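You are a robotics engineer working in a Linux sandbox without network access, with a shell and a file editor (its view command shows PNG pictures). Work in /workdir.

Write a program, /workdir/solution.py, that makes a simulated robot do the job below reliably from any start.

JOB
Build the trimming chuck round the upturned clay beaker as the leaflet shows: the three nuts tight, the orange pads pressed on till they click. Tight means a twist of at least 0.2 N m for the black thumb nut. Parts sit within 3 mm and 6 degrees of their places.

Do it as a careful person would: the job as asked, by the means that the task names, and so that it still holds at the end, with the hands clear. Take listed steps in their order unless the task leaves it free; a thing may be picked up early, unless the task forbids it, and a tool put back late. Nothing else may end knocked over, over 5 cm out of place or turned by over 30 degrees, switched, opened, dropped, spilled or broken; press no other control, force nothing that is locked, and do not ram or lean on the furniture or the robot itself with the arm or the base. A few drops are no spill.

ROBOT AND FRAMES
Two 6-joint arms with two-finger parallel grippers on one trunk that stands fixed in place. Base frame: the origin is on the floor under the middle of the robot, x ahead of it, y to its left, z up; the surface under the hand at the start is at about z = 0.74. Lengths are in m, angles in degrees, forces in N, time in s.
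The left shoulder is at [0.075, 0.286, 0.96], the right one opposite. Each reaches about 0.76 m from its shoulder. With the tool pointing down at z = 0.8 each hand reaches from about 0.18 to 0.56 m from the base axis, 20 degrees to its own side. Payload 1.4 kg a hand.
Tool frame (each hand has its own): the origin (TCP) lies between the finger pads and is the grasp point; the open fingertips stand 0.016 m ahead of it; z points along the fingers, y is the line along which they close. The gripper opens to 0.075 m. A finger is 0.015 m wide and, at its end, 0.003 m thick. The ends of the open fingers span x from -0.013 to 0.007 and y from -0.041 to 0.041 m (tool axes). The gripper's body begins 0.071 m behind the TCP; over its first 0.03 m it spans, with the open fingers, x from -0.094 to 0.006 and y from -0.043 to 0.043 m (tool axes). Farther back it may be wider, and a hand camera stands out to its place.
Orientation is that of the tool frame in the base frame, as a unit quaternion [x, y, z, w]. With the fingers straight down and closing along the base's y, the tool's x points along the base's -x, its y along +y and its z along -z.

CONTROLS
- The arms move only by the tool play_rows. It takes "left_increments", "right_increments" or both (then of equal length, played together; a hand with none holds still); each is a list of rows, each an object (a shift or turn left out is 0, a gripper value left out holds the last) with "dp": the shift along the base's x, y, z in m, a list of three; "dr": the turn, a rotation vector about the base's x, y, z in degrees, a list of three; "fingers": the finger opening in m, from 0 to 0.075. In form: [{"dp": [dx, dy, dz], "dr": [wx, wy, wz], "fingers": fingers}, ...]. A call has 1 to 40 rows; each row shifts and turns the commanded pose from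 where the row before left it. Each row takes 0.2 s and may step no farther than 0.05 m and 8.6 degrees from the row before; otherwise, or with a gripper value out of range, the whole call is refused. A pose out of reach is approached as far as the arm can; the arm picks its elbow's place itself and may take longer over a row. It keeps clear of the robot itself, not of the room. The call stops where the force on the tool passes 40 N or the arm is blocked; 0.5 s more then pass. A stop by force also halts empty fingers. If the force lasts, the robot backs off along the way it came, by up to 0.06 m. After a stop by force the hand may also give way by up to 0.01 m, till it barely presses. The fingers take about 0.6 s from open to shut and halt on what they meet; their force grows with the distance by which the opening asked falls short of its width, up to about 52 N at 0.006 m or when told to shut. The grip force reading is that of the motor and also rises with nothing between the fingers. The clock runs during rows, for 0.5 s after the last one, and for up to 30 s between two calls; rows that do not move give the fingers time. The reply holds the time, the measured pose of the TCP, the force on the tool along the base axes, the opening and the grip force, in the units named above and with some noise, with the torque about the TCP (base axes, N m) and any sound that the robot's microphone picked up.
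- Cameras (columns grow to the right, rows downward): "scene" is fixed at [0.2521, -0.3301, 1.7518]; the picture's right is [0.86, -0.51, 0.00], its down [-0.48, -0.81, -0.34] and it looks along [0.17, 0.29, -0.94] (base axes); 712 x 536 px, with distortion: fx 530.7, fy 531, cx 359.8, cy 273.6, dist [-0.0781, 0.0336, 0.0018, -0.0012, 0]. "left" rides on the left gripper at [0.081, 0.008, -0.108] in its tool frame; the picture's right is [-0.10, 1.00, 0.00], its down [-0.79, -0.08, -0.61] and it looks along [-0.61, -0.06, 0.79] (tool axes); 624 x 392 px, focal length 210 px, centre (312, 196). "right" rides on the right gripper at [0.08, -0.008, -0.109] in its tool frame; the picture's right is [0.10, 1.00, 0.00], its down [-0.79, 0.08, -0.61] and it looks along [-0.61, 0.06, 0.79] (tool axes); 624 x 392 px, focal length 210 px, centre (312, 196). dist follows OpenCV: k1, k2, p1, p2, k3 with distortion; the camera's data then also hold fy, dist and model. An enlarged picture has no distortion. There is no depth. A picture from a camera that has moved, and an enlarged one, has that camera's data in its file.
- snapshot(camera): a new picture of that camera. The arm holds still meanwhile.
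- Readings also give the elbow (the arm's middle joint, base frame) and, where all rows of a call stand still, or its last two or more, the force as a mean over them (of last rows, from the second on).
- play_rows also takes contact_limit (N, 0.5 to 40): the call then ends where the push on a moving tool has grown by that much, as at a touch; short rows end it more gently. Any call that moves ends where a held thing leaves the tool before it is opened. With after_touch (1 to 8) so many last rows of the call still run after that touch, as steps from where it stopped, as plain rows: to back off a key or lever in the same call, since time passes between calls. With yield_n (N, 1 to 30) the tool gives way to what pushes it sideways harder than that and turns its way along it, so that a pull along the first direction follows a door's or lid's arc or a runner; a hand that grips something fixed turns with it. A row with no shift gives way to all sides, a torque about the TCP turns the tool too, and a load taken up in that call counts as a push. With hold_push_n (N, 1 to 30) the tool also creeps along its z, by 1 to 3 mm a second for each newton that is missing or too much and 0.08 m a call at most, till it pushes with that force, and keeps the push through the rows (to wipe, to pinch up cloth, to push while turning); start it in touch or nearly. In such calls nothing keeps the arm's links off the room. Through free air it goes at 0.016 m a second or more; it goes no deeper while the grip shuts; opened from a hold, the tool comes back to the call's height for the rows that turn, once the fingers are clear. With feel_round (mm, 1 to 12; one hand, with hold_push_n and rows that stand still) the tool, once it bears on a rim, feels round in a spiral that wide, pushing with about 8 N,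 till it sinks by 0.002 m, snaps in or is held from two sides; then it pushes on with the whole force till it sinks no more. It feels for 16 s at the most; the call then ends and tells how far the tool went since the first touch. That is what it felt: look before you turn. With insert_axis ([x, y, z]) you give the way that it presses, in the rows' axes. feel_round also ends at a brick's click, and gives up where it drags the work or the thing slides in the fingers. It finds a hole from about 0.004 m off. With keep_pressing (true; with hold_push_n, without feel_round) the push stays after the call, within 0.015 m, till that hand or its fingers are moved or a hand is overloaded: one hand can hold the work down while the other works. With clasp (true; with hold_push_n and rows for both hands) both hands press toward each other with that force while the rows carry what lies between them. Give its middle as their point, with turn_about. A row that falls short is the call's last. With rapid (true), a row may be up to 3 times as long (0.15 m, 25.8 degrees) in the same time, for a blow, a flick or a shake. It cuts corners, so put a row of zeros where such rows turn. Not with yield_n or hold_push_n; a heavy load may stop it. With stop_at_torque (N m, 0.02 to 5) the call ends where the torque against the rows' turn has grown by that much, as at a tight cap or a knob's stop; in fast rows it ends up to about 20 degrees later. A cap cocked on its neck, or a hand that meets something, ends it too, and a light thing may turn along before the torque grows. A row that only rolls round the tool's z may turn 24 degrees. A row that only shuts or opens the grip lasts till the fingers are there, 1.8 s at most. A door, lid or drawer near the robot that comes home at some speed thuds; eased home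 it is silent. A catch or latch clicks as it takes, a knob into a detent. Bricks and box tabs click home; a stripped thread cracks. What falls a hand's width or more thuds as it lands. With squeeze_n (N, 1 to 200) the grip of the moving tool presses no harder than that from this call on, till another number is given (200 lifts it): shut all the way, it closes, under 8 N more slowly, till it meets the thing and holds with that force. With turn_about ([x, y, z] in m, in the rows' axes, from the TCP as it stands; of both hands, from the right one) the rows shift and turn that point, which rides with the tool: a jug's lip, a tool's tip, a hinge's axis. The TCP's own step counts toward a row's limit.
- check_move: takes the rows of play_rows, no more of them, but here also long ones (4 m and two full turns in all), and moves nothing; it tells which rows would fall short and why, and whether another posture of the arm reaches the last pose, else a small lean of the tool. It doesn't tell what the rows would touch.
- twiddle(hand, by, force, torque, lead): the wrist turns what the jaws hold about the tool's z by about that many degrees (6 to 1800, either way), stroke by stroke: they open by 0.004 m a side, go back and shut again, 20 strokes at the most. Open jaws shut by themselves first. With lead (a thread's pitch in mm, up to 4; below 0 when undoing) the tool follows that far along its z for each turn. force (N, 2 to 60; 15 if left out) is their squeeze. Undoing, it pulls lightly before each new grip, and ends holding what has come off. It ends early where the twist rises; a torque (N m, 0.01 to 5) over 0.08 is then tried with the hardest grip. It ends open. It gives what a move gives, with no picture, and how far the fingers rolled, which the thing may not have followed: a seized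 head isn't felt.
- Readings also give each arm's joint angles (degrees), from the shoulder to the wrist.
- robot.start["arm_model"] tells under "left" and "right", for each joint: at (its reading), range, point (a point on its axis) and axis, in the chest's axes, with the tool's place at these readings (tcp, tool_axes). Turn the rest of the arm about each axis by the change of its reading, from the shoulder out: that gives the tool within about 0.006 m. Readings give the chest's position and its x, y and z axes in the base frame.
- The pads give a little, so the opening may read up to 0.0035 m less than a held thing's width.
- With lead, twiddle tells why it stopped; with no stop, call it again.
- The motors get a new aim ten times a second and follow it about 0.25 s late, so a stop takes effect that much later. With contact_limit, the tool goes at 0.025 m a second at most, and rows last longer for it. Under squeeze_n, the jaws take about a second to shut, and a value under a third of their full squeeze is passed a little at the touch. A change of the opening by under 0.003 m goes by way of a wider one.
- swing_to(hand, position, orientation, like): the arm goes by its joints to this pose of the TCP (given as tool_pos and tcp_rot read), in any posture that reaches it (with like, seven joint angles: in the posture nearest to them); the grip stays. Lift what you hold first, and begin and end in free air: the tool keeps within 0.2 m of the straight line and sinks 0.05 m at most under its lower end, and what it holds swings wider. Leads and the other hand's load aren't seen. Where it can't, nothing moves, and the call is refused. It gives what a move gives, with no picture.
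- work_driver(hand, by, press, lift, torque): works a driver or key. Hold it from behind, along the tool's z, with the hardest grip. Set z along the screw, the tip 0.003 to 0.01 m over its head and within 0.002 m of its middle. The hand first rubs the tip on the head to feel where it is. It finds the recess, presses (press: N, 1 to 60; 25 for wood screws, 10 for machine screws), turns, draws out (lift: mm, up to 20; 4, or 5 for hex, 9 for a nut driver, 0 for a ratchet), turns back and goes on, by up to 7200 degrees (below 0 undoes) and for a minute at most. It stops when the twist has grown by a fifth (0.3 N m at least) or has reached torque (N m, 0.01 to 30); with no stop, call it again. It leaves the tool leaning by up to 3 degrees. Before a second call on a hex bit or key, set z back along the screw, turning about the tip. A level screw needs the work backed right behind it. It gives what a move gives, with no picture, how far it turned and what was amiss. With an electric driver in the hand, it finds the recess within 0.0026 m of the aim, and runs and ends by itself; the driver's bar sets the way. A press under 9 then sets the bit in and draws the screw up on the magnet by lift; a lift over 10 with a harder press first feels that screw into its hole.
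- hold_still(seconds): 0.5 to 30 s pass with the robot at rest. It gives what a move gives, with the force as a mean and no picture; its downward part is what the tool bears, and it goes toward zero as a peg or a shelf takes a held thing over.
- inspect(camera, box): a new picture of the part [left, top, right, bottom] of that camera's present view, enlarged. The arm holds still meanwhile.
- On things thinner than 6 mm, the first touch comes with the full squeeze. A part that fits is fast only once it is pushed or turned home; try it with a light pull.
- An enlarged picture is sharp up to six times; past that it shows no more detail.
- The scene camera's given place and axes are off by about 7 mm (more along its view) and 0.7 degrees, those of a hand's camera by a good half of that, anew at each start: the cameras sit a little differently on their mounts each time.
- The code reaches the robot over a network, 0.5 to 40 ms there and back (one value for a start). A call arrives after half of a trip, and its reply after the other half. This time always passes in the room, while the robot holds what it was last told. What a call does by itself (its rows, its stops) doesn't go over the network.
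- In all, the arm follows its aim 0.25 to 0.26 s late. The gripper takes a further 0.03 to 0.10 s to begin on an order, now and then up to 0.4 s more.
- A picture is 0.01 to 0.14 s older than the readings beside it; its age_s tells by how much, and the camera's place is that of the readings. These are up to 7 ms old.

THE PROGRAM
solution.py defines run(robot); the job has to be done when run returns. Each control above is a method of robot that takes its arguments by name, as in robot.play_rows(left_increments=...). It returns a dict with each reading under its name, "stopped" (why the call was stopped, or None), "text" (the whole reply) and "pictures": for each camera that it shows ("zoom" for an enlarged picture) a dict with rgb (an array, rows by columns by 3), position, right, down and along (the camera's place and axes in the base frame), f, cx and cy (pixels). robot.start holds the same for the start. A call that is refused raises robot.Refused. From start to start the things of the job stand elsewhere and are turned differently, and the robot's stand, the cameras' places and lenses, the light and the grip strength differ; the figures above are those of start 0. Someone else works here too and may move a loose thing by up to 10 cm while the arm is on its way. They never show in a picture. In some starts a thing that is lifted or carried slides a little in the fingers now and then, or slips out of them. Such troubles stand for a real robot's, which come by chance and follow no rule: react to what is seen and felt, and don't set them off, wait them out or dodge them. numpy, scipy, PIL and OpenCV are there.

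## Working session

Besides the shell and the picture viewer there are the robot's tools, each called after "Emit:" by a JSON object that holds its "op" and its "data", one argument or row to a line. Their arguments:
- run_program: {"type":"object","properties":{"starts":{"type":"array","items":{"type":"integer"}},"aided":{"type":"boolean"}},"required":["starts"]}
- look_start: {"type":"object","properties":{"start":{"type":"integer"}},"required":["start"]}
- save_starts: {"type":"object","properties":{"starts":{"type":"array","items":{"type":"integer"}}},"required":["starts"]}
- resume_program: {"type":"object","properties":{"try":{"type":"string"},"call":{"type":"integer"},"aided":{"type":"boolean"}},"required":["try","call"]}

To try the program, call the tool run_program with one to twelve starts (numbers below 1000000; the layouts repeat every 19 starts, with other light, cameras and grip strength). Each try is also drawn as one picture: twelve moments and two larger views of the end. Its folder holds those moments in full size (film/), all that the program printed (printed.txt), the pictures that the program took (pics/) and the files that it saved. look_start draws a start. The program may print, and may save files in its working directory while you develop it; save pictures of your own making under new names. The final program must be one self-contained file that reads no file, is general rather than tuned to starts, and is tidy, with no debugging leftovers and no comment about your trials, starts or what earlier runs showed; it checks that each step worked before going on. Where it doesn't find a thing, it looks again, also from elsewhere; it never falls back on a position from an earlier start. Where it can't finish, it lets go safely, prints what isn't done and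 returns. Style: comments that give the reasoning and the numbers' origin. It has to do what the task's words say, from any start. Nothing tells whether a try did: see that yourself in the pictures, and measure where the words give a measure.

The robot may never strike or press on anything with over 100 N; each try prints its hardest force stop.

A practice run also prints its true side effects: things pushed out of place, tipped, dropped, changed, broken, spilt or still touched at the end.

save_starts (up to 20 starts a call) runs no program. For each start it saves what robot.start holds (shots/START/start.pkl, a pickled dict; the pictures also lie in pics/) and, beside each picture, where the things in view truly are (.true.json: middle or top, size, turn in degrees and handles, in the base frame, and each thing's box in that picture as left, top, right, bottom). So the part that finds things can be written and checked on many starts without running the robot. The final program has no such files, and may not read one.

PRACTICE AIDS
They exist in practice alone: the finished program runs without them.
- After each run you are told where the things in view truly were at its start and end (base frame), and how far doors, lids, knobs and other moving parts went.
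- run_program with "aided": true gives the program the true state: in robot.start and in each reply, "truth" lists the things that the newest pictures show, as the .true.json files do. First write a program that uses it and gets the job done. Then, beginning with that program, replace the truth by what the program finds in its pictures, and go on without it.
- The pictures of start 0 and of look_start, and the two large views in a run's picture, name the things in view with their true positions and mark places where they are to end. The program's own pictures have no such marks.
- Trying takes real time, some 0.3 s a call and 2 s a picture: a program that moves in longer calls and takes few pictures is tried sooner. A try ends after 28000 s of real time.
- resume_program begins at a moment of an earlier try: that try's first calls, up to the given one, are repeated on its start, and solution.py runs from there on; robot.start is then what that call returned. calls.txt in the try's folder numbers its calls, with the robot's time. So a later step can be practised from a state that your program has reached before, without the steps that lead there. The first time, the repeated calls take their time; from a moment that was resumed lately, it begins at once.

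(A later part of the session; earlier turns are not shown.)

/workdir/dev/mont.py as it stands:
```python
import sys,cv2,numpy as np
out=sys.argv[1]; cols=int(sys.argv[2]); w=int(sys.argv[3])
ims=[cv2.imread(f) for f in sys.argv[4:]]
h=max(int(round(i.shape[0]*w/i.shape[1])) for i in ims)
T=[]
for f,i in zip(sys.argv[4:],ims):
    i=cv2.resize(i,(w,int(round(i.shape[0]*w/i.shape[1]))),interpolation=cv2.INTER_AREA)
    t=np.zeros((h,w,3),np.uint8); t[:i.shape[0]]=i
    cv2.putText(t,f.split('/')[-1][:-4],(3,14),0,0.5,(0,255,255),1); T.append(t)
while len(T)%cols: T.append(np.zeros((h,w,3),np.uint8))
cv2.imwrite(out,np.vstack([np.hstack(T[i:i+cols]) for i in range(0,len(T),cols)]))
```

View /workdir/tmp/m.png

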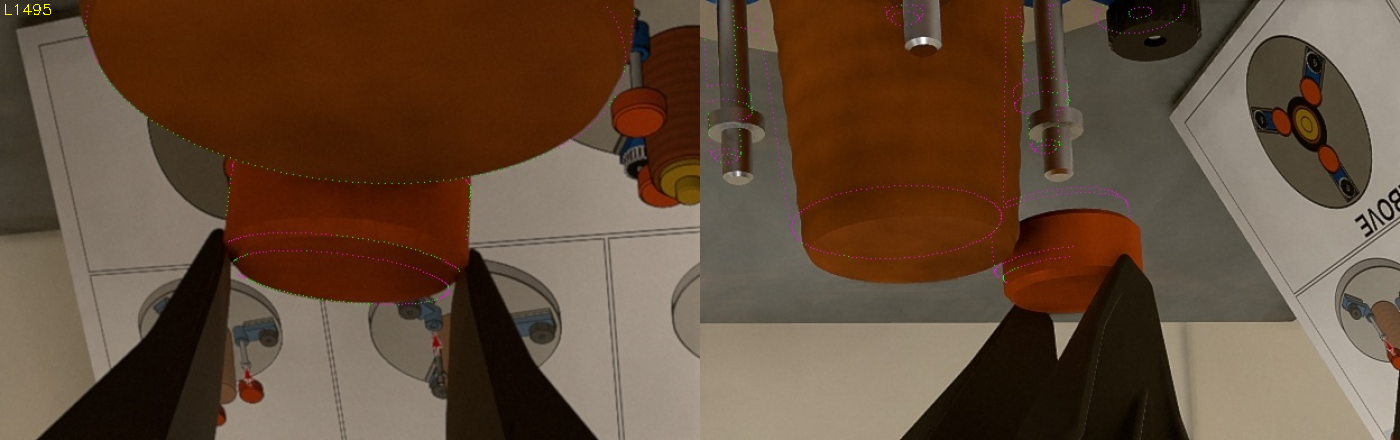

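```bash
cd /workdir && sed -n '/^class Unknown/,$p' src/20_fit.py
```

```text
class Unknown:
    """A pose to be fitted: its first guess within its parent, and the doubt (covariance) of that."""

    def __init__(self, guess, doubt=None, parent=None):
        self.local = self.guess = guess
        self.doubt = self.spread = doubt
        self.parent = parent

    @property
    def pose(self):
        return self.parent.pose @ self.local if self.parent else self.local

    def chain(self):
        """This pose and those it rides on, as far as they are free to change."""
        return ([] if self.doubt is None else [self]) + (self.parent.chain() if self.parent else [])


def doubt(shift, turn):
    """Covariance of a pose from its likely error in millimetres and degrees."""
    error = np.r_[np.broadcast_to(shift, 3) * MM, np.broadcast_to(turn, 3) * DEG]
    return np.diag(error ** 2 + 1e-12)


class Sighting:
    """One shape in one picture: ties the pose of a camera to the pose of a thing."""

    FAINT = 2.2  # colour step per pixel that the grain of a picture seldom reaches

    def __init__(self, picture, camera, shape, thing, blockers=lambda: ()):
        self.picture, self.camera, self.shape, self.thing = picture, camera, shape, thing
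        self.blockers = blockers
        self.count, self.matched = 0, 0

    def trace(self, spacing=4.0):
        """Lay out the edge points that should be visible at the present poses."""
        picture, camera, pose = self.picture, self.camera.pose, self.thing.pose
        eye = camera[:3, 3]
        step = spacing * norm(pose[:3, 3] - eye) / picture.f
        local, tangents = self.shape.edges(carry(inverse(pose), eye), step)
        points = carry(pose, local)
        pixels, depth = picture.project(camera, points)
        ahead = picture.project(camera, points + 1e-4 * tangents @ pose[:3, :3].T)[0]
        keep = picture.inside(pixels) & (depth > 0.075)    # any nearer, small flaws of a shape loom large
        blockers = [(self.shape.solids, pose, -0.05 * MM), *self.blockers()]
        keep[keep] = ~hidden(points[keep], eye, blockers)
        self.local, self.pixels = local[keep], pixels[keep]
        self.normals = unit(ahead - pixels)[keep][:, ::-1] * [1, -1]
        self.count = len(self.local)

    def search(self, reach):
        """Note every colour step within reach of each edge point."""
        self.trace()
        self.matched = 0
        if self.count:
            steps = self.picture.steps(self.pixels, self.normals, reach + 1)
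            before, here, after = steps[:, :-2], steps[:, 1:-1], steps[:, 2:]
            peak = (here >= before) & (here > after) & (here > self.FAINT)
            bend = np.minimum(before - 2 * here + after, -1e-6)
            self.offsets = np.arange(-reach, reach + 1) + np.clip((before - after) / bend / 2, -1, 1)
            self.worth = peak * here ** 2 / (here ** 2 + (2 * self.FAINT) ** 2)

    def moved(self):
        """How far each point has gone along its normal since it was traced."""
        pixels = self.picture.project(self.camera.pose, carry(self.thing.pose, self.local))[0]
        return ((pixels - self.pixels) * self.normals).sum(1)

    def blur(self):
        """The likely error (pixels) of the worst placed point."""
        unknowns = list(dict.fromkeys(self.thing.chain() + self.camera.chain()))
        slopes = self.slopes(unknowns)
        return np.sqrt(((slopes @ block_diag(*(u.spread for u in unknowns))) * slopes).sum(1).max())

    def misses(self, width):
        """Each point's distance (pixels) from its likeliest step, and the trust in that pairing."""
        miss = self.offsets - self.moved()[:, None]
        trust = self.worth / (1 + (miss / width) ** 2) ** 2
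        best = np.arange(self.count), trust.argmax(1)
        return miss[best], trust[best]

    def slopes(self, unknowns):
        """How far each point moves along its normal as each of the unknowns is nudged."""
        camera = self.camera.pose
        points = carry(self.thing.pose, self.local)
        local = carry(inverse(camera), points)
        radial = (self.normals * local[:, :2]).sum(1) / local[:, 2]
        pull = np.c_[self.normals, -radial] * (self.picture.f / local[:, 2:]) @ camera[:3, :3].T
        slopes = np.zeros((self.count, len(unknowns), 6))
        for sign, end in ((1, self.thing), (-1, self.camera)):
            for link in end.chain():
                axes = link.parent.pose[:3, :3] if link.parent else np.eye(3)
                lever = np.cross(points - link.pose[:3, 3], pull)
                slopes[:, unknowns.index(link)] += sign * np.c_[pull @ axes, lever @ axes]
        return slopes.reshape(self.count, -1)

    @property
    def share(self):
        return self.matched / max(self.count, 1)


def solve(sightings, pairing):
    """One Gauss-Newton step for all poses; pairing gives a sighting's misses and their weights."""
    unknowns = list(dict.fromkeys(u for s in sightings for u in s.thing.chain() + s.camera.chain()))
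    normal = block_diag(*(np.linalg.inv(u.doubt) for u in unknowns))
    force = normal @ np.concatenate([gap(u.guess, u.local) for u in unknowns])
    for sighting in (s for s in sightings if s.count):
        miss, weight = pairing(sighting)
        slopes = sighting.slopes(unknowns)
        normal += slopes.T @ (slopes * weight[:, None])
        force += slopes.T @ (weight * miss)
    scale = np.outer(*[np.diag(normal) ** -0.5] * 2)
    spread = np.linalg.inv(normal * scale) * scale
    step = spread @ force
    for i, unknown in enumerate(unknowns):
        own = slice(6 * i, 6 * i + 6)
        unknown.local, unknown.spread = nudged(unknown.local, step[own]), spread[own, own]


def adjust(sightings, widths=(6, 3, 1.5, 1.0)):
    """Fit all poses at once: robust least squares on the edges, from coarse to fine."""
    def pairing(sighting):
        miss, trust = sighting.misses(width)
        sighting.matched = int(((np.abs(miss) < 1.5) & (trust > 0.02)).sum())
        # Neighbouring points share their errors, so some ten count as one.
        return miss, trust / (10 * (0.4 * width) ** 2)

    for width in widths:
        for sighting in sightings:
            sighting.search(int(2.5 * width + 2))
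        for _ in range(4):
            solve(sightings, pairing)


def align(sightings):
    """Bring each shape roughly onto its picture, searching as far as its doubt calls for."""
    def pairing(sighting):
        wanted = shifts.get(sighting)
        if wanted is None:
            return np.zeros(sighting.count), np.zeros(sighting.count)
        return sighting.normals @ wanted - sighting.moved(), np.full(sighting.count, 0.3 / sighting.count)

    shifts = {}
    for sighting in sightings:
        sighting.trace(spacing=6.0)
        if sighting.count >= 8:
            shift, score = best_shift(sighting, int(min(3 * sighting.blur() + 6, 200)))
            if score > 0.25:
                shifts[sighting] = shift
    for _ in range(2):
        solve(sightings, pairing)


def best_shift(sighting, reach):
    """The picture shift (pixels) that lays a shape best on edges running its way, and how well."""
    sighting.trace(spacing=6.0)
    if sighting.count < 8:
        return np.zeros(2), 0.0
    normals = sighting.normals
    field = np.pad(sighting.picture.grain, ((reach, reach), (reach, reach), (0, 0)))
    wanted = np.c_[normals[:, 0] ** 2 - normals[:, 1] ** 2, 2 * normals.prod(1)].astype(np.float32)
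    score = np.zeros((2 * reach + 1, 2 * reach + 1), np.float32)
    for (x, y), way in zip(sighting.pixels.round().astype(int), wanted):
        score += field[y:y + 2 * reach + 1, x:x + 2 * reach + 1] @ way
    y, x = np.unravel_index(score.argmax(), score.shape)
    return np.array([x, y]) - reach, float(score.max()) / sighting.count
```

```bash
cd /workdir && python dev/mont.py tmp/m.png 1 1400 runs/056_start310/L1493.jpg runs/056_start310/L1618.jpg runs/056_start310/L1632.jpg; sed -n 1488,1497p runs/056_start310/calls.txt | tr '\n' ';'
```

```text
1488 2036.2 s play_rows;1489 2036.9 s play_rows;1490 2045.6 s play_rows;1491 2049.5 s play_rows;1492 2049.5 s inspect;1493 2049.5 s inspect;1494 2055.5 s inspect;1495 2055.5 s inspect;1496 2063.9 s play_rows;1497 2064.8 s play_rows;
```

View /workdir/tmp/m.png

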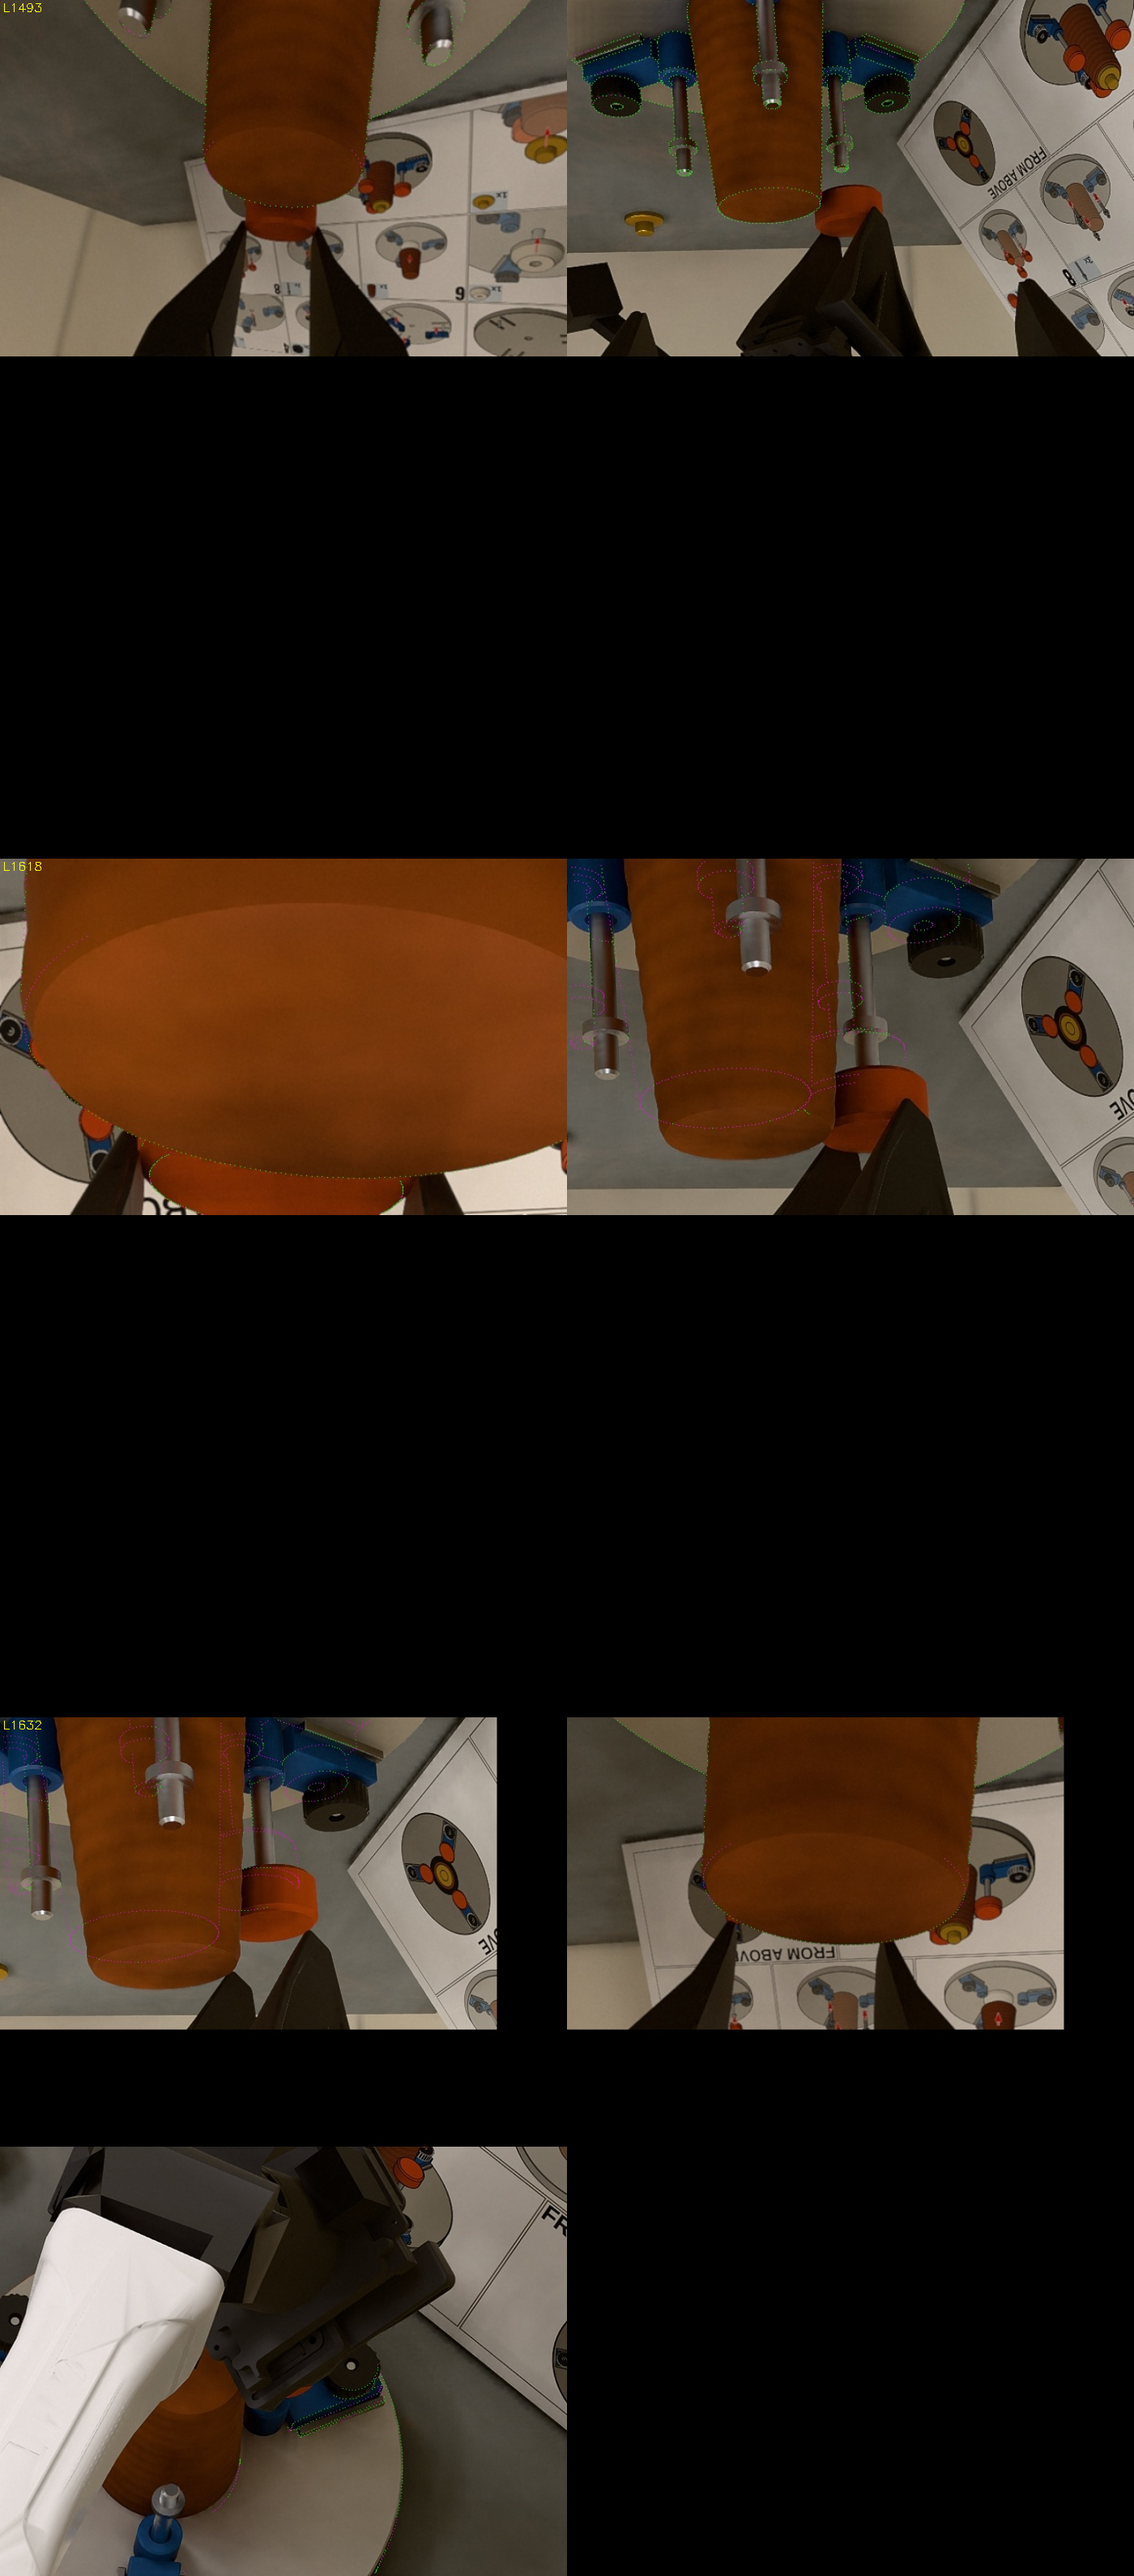

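```bash
cd /workdir; ls; wc -l src/*
```

```text
dev
pics
runs
shots
solution.py
src
start0
tmp
   218 src/10_geom.py
   221 src/20_fit.py
   221 src/30_parts.py
   250 src/40_arm.py
   260 src/50_room.py
   185 src/60_eyes.py
   309 src/65_survey.py
   669 src/70_moves.py
   467 src/80_job.py
  2800 total
```

```bash
cd /workdir; cat src/80_job*
```

```text
# ---------------------------------------------------------------- the chuck

# The leaflet's steps 2 to 9, in its order. For each kind of part: what guides it, the middle of
# the mouth (stud's tip, hole, ...) on that guide, the heights over the plate's face of that mouth
# and of the part's underside when it is home, and how far from the plate's middle it then stands.
SOCKET_CIRCLE = STUD_CIRCLE - SLIDER_SPAN
STEPS = {
    "slider": ("plate", (STUD_CIRCLE, 0, STUD_HEIGHT), STUD_HEIGHT, 0.0, SOCKET_CIRCLE),
    "nut": ("plate", (STUD_CIRCLE, 0, STUD_HEIGHT), STUD_HEIGHT, SLIDER_BAR, STUD_CIRCLE),
    "pin": ("plate", (0, 0, 0), 0.0, -PIN_HOLE, 0.0),
    "cone": ("pin", (0, 0, 46 * MM), 46 * MM - PIN_HOLE, 0.0, 0.0),
    "beaker": ("plate", (0, 0, 0), 46 * MM - PIN_HOLE, 0.0, 0.0),
    "rod": ("slider", (0, 0, SOCKET_MOUTH), SOCKET_MOUTH, SOCKET_FLOOR, SOCKET_CIRCLE),
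    "pad": ("rod", (0, 0, 72 * MM), SOCKET_FLOOR + 72 * MM, SOCKET_FLOOR + ROD_COLLAR, SOCKET_CIRCLE),
    "spinner": ("beaker", (0, 0, 105 * MM), 105 * MM, 105 * MM, 0.0),
}
PLAY = doubt(0.7, 1)        # how much a fitted part can shift and rock in its seat
THREAD_LEAD = MM / (2 * np.pi)      # an M6 thread goes a millimetre a turn
BEARING = 0.15              # N m; more twist than this is not the joints' friction
TIGHT = 0.45                # twice what is asked, which leaves room for error in the reading
FIRM = 0.3                  # what a nut so tightened must then stand up to
TRIES = 6                   # at any one step, before giving up


class Seat:
    """One place in the chuck and the part that sits there."""

    def __init__(self, kind, slot, plate, below):
        self.kind, self.slot, self.plate, self.below = kind, slot, plate, below
        self.thing, self.done, self.clicked = None, False, False
        self.point, mouth, self.level, radius = STEPS[kind][1:]
        self.depth = mouth - self.level
        self.ghost = Thing(kind, plate.pose @ SLOTS[slot] @ frame((radius, 0, self.level)))
        # A nut only drops as far as the start of its thread, some 7 mm short of home.
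        self.home = 9 * MM if kind == "nut" else 2.3 * MM

    def __str__(self):
        return self.kind + (f" {self.slot + 1}" if KIT[self.kind] > 1 else "")

    @property
    def guide(self):
        return self.below.thing if self.below else self.plate

    @property
    def mouth(self):
        """The frame of the mouth, upright, where the guide was last seen."""
        pose = self.guide.pose if self.below else self.plate.pose @ SLOTS[self.slot]
        x, y, _ = carry(pose, self.point)
        if self.kind == "spinner":  # midway, it is true both to the beaker and to the plate
            x, y = (np.array([x, y]) + self.plate.place[:2]) / 2
        return upright(x, y, PLATE_FACE + self.level + self.depth, heading(pose))

    @property
    def goal(self):
        return self.mouth @ frame((-SLIDER_SPAN if self.kind == "slider" else 0, 0, -self.depth))

    def offset(self, pose):
        """How far a part at that pose is to the side of the mouth's axis, and above home."""
        hole = pose @ frame((SLIDER_SPAN if self.kind == "slider" else 0, 0, 0))
        return apart(hole, self.mouth), pose[2, 3] - self.goal[2, 3]

    def on_rails(self, height):
        return self.kind == "slider" and height < 2 * RAIL_HEIGHT

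    def holds(self, pose, doubtful=0.0):
        """Whether a part at that pose, give or take what is doubtful of it, is home.

        The limits leave some margin on the 3 mm and 6 degrees that are allowed. A pad that has
        clicked can only be where its rod is.
        """
        aside, above = np.array(self.offset(pose)) - max(doubtful, 6 * MM * self.clicked)
        true = tilt(pose) < (10 if doubtful or self.clicked else 4.5) * DEG
        return true and aside < (1.6 if self.kind == "spinner" else 2.8) * MM and above < self.home


class RackHole(Seat):
    """A hole in the rack, as the seat for a rod that has to be put back."""

    kind, guide, depth, home, clicked = "rod", None, RACK_DEPTH, 8 * MM, False

    def __init__(self, rack, hole):
        self.guide, self.hole = rack, hole

    def __str__(self):
        return "rod for the rack"

    @property
    def mouth(self):
        return upright(*(self.guide.pose @ self.hole)[:2, 3], TABLE + self.hole[2, 3] + RACK_DEPTH)


class Turning:
    """One hand at work on a nut; it leans, and swings about the stud's axis from first to last."""

    def __init__(self, arm, seat, pitch, first, last):
        self.arm, self.seat, self.pitch = arm, seat, pitch
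        self.azimuths = np.linspace(first, last, int((first - last) / (8 * DEG)) + 2)
        self.frictions = []     # the torque read at the end of free strokes is the joints' own

    @property
    def height(self):
        """How far the nut is above home."""
        return self.seat.offset(self.seat.thing.pose)[1]

    @property
    def twist(self):
        return self.arm.torque[2] - np.clip(np.median(self.frictions or [0]), 0, 0.3)

    def grip(self, azimuth, height):
        """The hand stays up for the last two turns, to keep its fingertips off the slider."""
        return grip_pose("nut", raised(self.seat.goal, max(height, 2 * MM)), azimuth, self.pitch)

    def swing_back(self):
        now = azimuth_of(self.arm.pose)
        back = [azimuth for azimuth in self.azimuths[::-1] if wrap(azimuth - now) > 0]
        self.arm.follow([self.grip(azimuth, self.height) for azimuth in [*back, self.azimuths[0]]])

    def take_hold(self):
        arm, pose = self.arm, self.grip(self.azimuths[0], self.height)
        sag = pose[2, 3] - arm.pose[2, 3]  # DEV
        if arm.pose[2, 3] < pose[2, 3] - 1.2 * MM:      # friction in the joints has left it low
            arm.glide(raised(pose, max(-arm.lag[2], 0)))
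        print("      sag", round(sag / MM, 1), round((pose[2, 3] - arm.pose[2, 3]) / MM, 1))  # DEV
        arm.set_fingers(0.0)
        if abs(arm.opening - GRIPS["nut"][0] * MM) > 4.5 * MM:
            raise Trouble("the fingers missed the nut")

    def stroke(self):
        """Turn once through the azimuths; whether the full twist was met."""
        arm, azimuths, twists = self.arm, self.azimuths, []
        # A push of 3 N starts the thread; after that the hand only follows its lead.
        azimuth, height = azimuths[0], self.height - 1.5 * MM * (self.height > 4.5 * MM)
        while azimuth > azimuths[-1] and max(twists, default=0) < TIGHT:
            if not twists or twists[-1] < BEARING:
                if arm.reach_for([self.grip(a, height - THREAD_LEAD * (azimuths[0] - a))
                                  for a in azimuths[azimuths < azimuth]], stop_at_torque=0.3):
                    self.frictions.append(arm.torque[2])
                    return False
                azimuth += min(wrap(azimuth_of(arm.pose) - azimuth), 0)
            azimuth -= 5 * DEG      # once it bears, it goes on in small steps
            arm.reach_for([self.grip(azimuth, height)] * 2)
            twists.append(self.twist)
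            print("      twist", round(azimuth / DEG), round(twists[-1], 2), np.round(arm.lag[5] / DEG, 1))  # DEV
        # A weak grip slides round the nut before the full twist is reached.
        return twists[-1] >= TIGHT or sum(twist > FIRM for twist in twists) >= 5

    def resists(self):
        """Whether the nut stands up to a twist at once; if a fingertip had only caught, it would not."""
        for turn in np.arange(3, 19, 3) * DEG:
            self.arm.reach_for([self.grip(self.azimuths[0] - turn, self.height)] * 2)
            print("      firm", round(turn / DEG), round(self.twist, 2))  # DEV
            if self.twist > FIRM:
                return True
        return False

    def let_go(self):
        arm, nut, middle = self.arm, self.seat.thing, self.azimuths.mean()
        turned = self.azimuths[0] - middle - wrap(azimuth_of(arm.pose) - middle)
        nut.pose = raised(nut.pose, -THREAD_LEAD * turned)
        if self.twist > BEARING:    # ease off first, or the hand would spring on
            arm.play([arm.reading] * 2)
        arm.set_fingers(open_for("nut", RELEASE))


class Job(Hands):
    """Builds the chuck seat by seat, and takes stock afresh whenever something goes wrong."""

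    def __init__(self, robot):
        super().__init__(robot)
        self.seats = []
        # A fit that breaks down numerically is a mishap like any other.
        self.mishaps = Trouble, robot.Refused, ValueError, cv2.error

    def lay_out(self):
        """Find the plate, and from it every seat of the chuck."""
        self.anchor()
        for kind, (guide, *_) in STEPS.items():
            below = [seat for seat in self.seats if seat.kind == guide] or [None]
            for slot in range(KIT[kind]):
                self.seats.append(Seat(kind, slot, self.plate, below[slot % len(below)]))
        self.ghosts = [seat.ghost for seat in self.seats]

    def look_ahead(self):
        """Fetch now, while the plate is still low, what the growing chuck would put out of reach."""
        order = list(STEPS)
        for kind in order:
            later = [ghost for ghost in self.ghosts if order.index(ghost.kind) <= order.index(kind)]
            gone = [thing for earlier in order[:order.index(kind)] for thing in self.loose(earlier)]
            for thing in self.loose(kind):
                on_table = thing.place[2] < TABLE + 2 * MM and not thing.fallen
                if on_table and not self.takeable(thing, *gone, extra=later):
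                    self.free_up(thing, later)

    def next_seat(self):
        """The open seat of the earliest step; the farthest first, lest near parts bar the way."""
        waiting = [seat for seat in self.seats if not seat.done]
        return max((seat for seat in waiting if seat.kind == waiting[0].kind), default=None,
                   key=lambda seat: min(arm.bearing(seat.mouth[:3, 3])[1] for arm in self.arms))

    def fill(self, seat):
        """Put a part into a seat, unless one is there already."""
        things = self.loose(seat.kind)
        if not things:
            raise Trouble(f"no loose {seat.kind} is to be seen")
        thing = next((thing for thing in things if seat.holds(thing.pose)), None)
        if thing is None:
            # What has fallen goes first, before it can roll on or get in the way.
            strays = [thing for thing in things if thing.fallen or thing.place[2] > TABLE + 10 * MM]
            move = self.fetch(strays or things, seat.goal, seat.depth + 15 * MM)
            thing = move.thing
            self.insert(move.arm, seat, move.placed)
        elif seat.kind == "pad" and not seat.clicked:
            move = self.plan(thing, seat.goal, 15 * MM)
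            self.grasp(move)
            self.click(move.arm, seat, move.taken)
            self.let_go(move.arm)
        seat.thing, thing.fitted, thing.spread = thing, True, PLAY

    def insert(self, arm, seat, azimuth):
        """Put the held part into its seat, let go, and see that it sits there."""
        thing, guide, arm.heard_click = arm.held, seat.guide, False
        self.travel(arm, self.holding(arm, seat.goal, azimuth, seat.depth + 15 * MM))
        centre = seat.mouth[:3, 3]
        lowest = self.holding(arm, seat.goal, azimuth)
        self.make_room(arm, [lowest])
        cameras = arm, self.take_post(arm, centre, lowest)

        def see():
            if guide.spread is not None:
                guide.spread = PLAY
            wanted = [thing] if guide.fitted else [thing, guide]
            if not self.look(wanted, centre, max(thing.shape.reach, 25 * MM), *cameras):
                self.check_hold(arm, cameras[1])
            print("   at", np.round(np.array(seat.offset(thing.pose)) / MM, 1), round(tilt(thing.pose) / DEG, 1), "lag", np.round(arm.lag[:3] / MM, 1))  # DEV
            return seat.offset(thing.pose)

        for count, stir in enumerate(np.linspace(2.5, 5, 8) * MM):
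            if count % 3 == 0:      # take bearings, and again if the part keeps catching
                rim = seat.depth
                if count:
                    arm.glide(self.holding(arm, seat.goal, azimuth, rim + 15 * MM))
                self.look([self.plate if guide.fitted else guide], centre, 0.1, *cameras, thorough=True)
                self.check_hold(arm, cameras[1])
            for _ in range(3):
                arm.glide(self.holding(arm, seat.goal, azimuth, rim + 3 * MM))
                if see()[0] < 1.0 * MM:
                    break
            self.work_in(arm, seat, azimuth, stir)
            if seat.kind == "pad" and arm.heard_click:
                break
            arm.grip_spread = arm.grip_spread + doubt(1, 1)     # a push may shift it in the grip
            aside, above = see()
            if above < seat.home:
                break
            rim = RAIL_HEIGHT if seat.on_rails(above) else seat.depth
        else:
            raise Trouble(f"the {seat} will not go in")
        # No snug fit centres the beaker and the spinner, so that is done by eye.
        for enough in np.array([0.7, 0.8, 1.0, 1.2, 1.4]) * MM if seat.kind in ("beaker", "spinner") else ():
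            if aside > enough:
                arm.glide(self.holding(arm, seat.goal, azimuth, 2.5 * MM))
                self.lower(arm, seat.goal, azimuth, -0.5 * MM)
                aside, _ = see()
        if seat.kind == "pad":
            self.click(arm, seat, azimuth)
        self.let_go(arm)
        if seat.clicked:    # the beaker may hide the pad, but the click has told where it is
            thing.pose = seat.goal
            return self.check_seated(seat, thing)
        self.find_again(thing, 10 * MM, *cameras)
        print("   final", seat, np.round(np.array(seat.offset(thing.pose)) / MM, 1), round(tilt(thing.pose) / DEG, 1))  # DEV
        if not seat.holds(thing.pose):
            raise Trouble(f"the {seat} does not sit right")

    def check_seated(self, seat, thing):
        """See that a part which was home has not been knocked, as far as any camera shows it.

        From afar the cameras are good to some 3 mm only, so this is no measure of the fit.
        """
        thing.spread = PLAY
        pictures = [self.eyes.shoot(arm, thing.middle, thing.shape.reach + 30 * MM)
                    for arm in (*self.arms, None)]
        share = self.eyes.study(pictures, [thing])[thing]
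        print("   seated", seat, share, np.round(np.array(seat.offset(thing.pose)) / MM, 1), round(tilt(thing.pose) / DEG, 1))  # DEV
        if share is not None and (share < GONE or not seat.holds(thing.pose, 3 * MM)):
            if seat.kind == "spinner":  # nothing rests on it, so it can be put on again
                seat.thing, seat.done, thing.fitted = None, False, False
            raise Trouble(f"the {seat} has not stayed in its place")

    def set_down(self, arm, pose, azimuth):
        """A rod only stands in the rack, where it has to be worked in like any other seat."""
        thing = arm.held
        if thing.kind != "rod" or azimuth is None:
            return super().set_down(arm, pose, azimuth)
        rack = self.loose("rack")[0]
        seat = RackHole(rack, min(RACK_HOLES, key=lambda hole: apart(rack.pose @ hole, pose)))
        self.insert(arm, seat, azimuth)
        thing.pose, thing.spread = seat.goal, STANDING

    def work_in(self, arm, seat, azimuth, stir):
        """Lower the part; where it catches on a rim, stir it under a light push and go on."""
        goal, caught = seat.goal, np.inf
        for _ in range(4):
            height = self.lower(arm, goal, azimuth, (-3.5 if seat.depth else -0.5) * MM, leg=3 * MM)
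            print("   lowered", round(height / MM, 1), np.round(arm.lag[:3] / MM, 1))  # DEV
            if height < seat.home or height > caught - 1.5 * MM or not seat.depth:
                return
            caught, poses = height, []
            for share in np.r_[np.linspace(0.25, 1, 26), 0]:    # two and a half widening rounds
                way = share * stir * np.array([np.cos(21 * share), np.sin(21 * share), 0])
                if seat.on_rails(height):   # its stud holds one end, so it is swung about that
                    pivot = frame((SLIDER_SPAN, 0, 0))
                    poses.append(goal @ pivot @ upright(0, 0, 0, 1.6 * way[0] / SLIDER_SPAN) @ inverse(pivot))
                else:
                    poses.append(shifted(goal, way))
            arm.reach_for([self.holding(arm, pose, azimuth, height - 3 * MM) for pose in poses])

    def click(self, arm, seat, azimuth):
        """Press a pad on until it has been heard to click; 14 mm of lag is about 20 N."""
        for give in np.array([5, 8, 11, 14]) * MM:
            self.lower(arm, seat.goal, azimuth, -20 * MM, leg=3 * MM, give=give)
            print("   press", np.round(arm.lag[:3] / MM, 1), arm.force, arm.heard_click)  # DEV
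            seat.clicked = arm.heard_click
            if seat.clicked:
                return
        raise Trouble(f"the {seat} did not click")

    # ------------------------------------------------------------ nuts

    def strokes(self, nut):
        """The arm, pitch and run of azimuths (falling: clockwise) that turn a nut the most."""
        sunk = [nut.place[0], nut.place[1], PLATE_FACE + SLIDER_BAR]
        relief, best = self.relief(nut), (0, None)
        tables = [self.costs("nut", place, relief, spare=RELEASE, slack=4 * MM)
                  for place in (nut.place, sunk)]
        for arm, table in zip(self.arms, np.maximum(*tables)):
            ahead = round(arm.bearing(nut.place)[0] / TURN_STEP)
            turns = np.arange(ahead + 17, ahead - 18, -1)   # wider strokes would miss the axis
            for pitch, costs in zip(PITCHES, table):
                costs = costs[turns % len(AZIMUTHS)]
                runs, count = ndimage.label(np.isfinite(costs))
                for run in (runs == i + 1 for i in range(count)):
                    failures = sum(move.arm is arm and move.pitch == pitch for move in self.failed)
                    worth = (run.sum() - 1) / (4 + costs[run].mean()) / (1 + failures)
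                    if worth > best[0]:
                        best = worth, (arm, pitch, turns[run] * TURN_STEP)
        if best[1] is None:
            raise Trouble("no hand can turn the nut")
        return best[1]

    def tighten(self, seat):
        """Run a nut down its stud and seat it, then try it once more with a fresh grip."""
        nut = seat.thing
        arm, pitch, azimuths = self.strokes(nut)
        print("strokes", arm.side, round(pitch / DEG), np.round(azimuths[[0, -1]] / DEG))  # DEV
        self.last_move = Move(0, nut, arm, pitch, azimuths[0], azimuths[-1], PLAIN, seat.goal)
        turning, seems_tight = Turning(arm, seat, pitch, azimuths[0], azimuths[-1]), False
        self.straddle(arm, nut, azimuths[-1], pitch, spare=RELEASE)
        self.make_room(arm, [turning.grip(azimuth, 0) for azimuth in turning.azimuths])
        for count in range(int(12 * 2 * np.pi / np.ptp(azimuths))):     # six or seven turns are due
            turning.swing_back()
            nut.spread = doubt((0.4, 0.4, 1), 0.7)
            if seems_tight or count % 3 == 0:
                self.find_again(nut, 15 * MM, arm)
            turning.take_hold()
            tight = seems_tight and turning.resists()
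            if seems_tight and not tight: print("!! not firm")  # DEV
            seems_tight = not seems_tight and turning.stroke()
            print("   stroke", count, round(turning.height / MM, 1), seems_tight, arm.torque, np.round(arm.lag / [MM, MM, MM, DEG, DEG, DEG], 1))  # DEV
            turning.let_go()
            if tight:
                break
        else:
            raise Trouble(f"{seat} does not come tight")
        self.rise_from(arm, nut)
        self.find_again(nut, 15 * MM, arm)
        print("   tight at", np.round(np.array(seat.offset(nut.pose)) / MM, 1))  # DEV
        if seat.offset(nut.pose)[1] > 2.5 * MM:
            raise Trouble(f"{seat} binds before it is down")

    # ------------------------------------------------------------ the whole

    def still_holds(self, arm):
        """Feel whether the part is still between the fingers; if not, note where it fell."""
        thing = arm.held
        if thing:
            arm.set_fingers(0.0)
            if arm.opening < (GRIPS[thing.kind][0] - 5) * MM:
                self.things.remove(thing)
                self.dropped.append(thing)
                thing.pose, arm.held = arm.pose @ arm.grip, None
        return arm.held is not None

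    def free_hands(self):
        """After a mishap: put down what is still held, open the fingers and lift them clear."""
        for arm in self.arms:
            if arm.held and arm.held.kind == "pad" and arm.heard_click:     # it would draw its rod out
                place = (arm.pose @ arm.grip)[:3, 3]
                min(self.seats, key=lambda seat: norm(seat.goal[:3, 3] - place)).clicked = True
                self.let_go(arm)
            if not self.still_holds(arm):
                arm.set_fingers(min(arm.opening + 2 * RELEASE, WIDE_OPEN), squeeze_n=200)
            clear = pulled_in(arm, [raised(arm.pose, 35 * MM)], 4 * MM)[0]     # past the deepest seat
            if clear[2, 3] < 1.0:
                arm.reach_for(between(arm.pose, clear, 6 * MM))
            if arm.held:
                with contextlib.suppress(Trouble):
                    self.put_aside(arm)
            if self.still_holds(arm):   # there is no better place for it than straight down
                pose = arm.pose @ arm.grip
                with contextlib.suppress(Trouble):
                    self.lower(arm, pose, None, TABLE - pose[2, 3] - 5 * MM)
                self.dropped.append(arm.held)
                self.let_go(arm)

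    def build(self):
        """Work through the leaflet; after any mishap, free the hands and take stock afresh."""
        failures = collections.Counter()
        while True:
            step, self.last_move = "taking stock", None
            try:
                if failures:
                    self.free_hands()
                if not self.seats:
                    self.lay_out()
                self.survey()
                step = "clearing the way"
                if failures[step] < 3:      # it is only a precaution
                    self.look_ahead()
                while seat := self.next_seat():
                    step = str(seat)
                    self.check_table()
                    if seat.thing is None:
                        self.fill(seat)
                    if seat.kind == "nut":
                        self.tighten(seat)
                    seat.done, self.last_move = True, None
                    self.failed.clear()
                step = "the last look"
                self.face_both(20 * DEG)
                for seat in self.seats:
                    self.check_seated(seat, seat.thing)
                return
            except self.mishaps as trouble:
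                print(f"!! {step}: {trouble}")  # DEV
                if not isinstance(trouble, Trouble): traceback.print_exc(file=sys.stdout)  # DEV
                failures[step] += 1
                if failures[step] == TRIES:
                    raise Trouble(f"{step}: {trouble}") from trouble
                if self.last_move:
                    self.failed.append(self.last_move)


def run(robot):
    job = Job(robot)
    try:
        job.build()
    except job.mishaps as trouble:
        with contextlib.suppress(*job.mishaps):
            job.free_hands()
            job.face_both(None)
        undone = [str(seat) for seat in job.seats if not seat.done] or ["the check of the whole chuck"]
        print(f"Gave up at {trouble}. Not done: {', '.join(undone) if job.seats else 'everything'}.")
    else:
        print("The chuck is built: the nuts are tight and the pads have clicked.")
```

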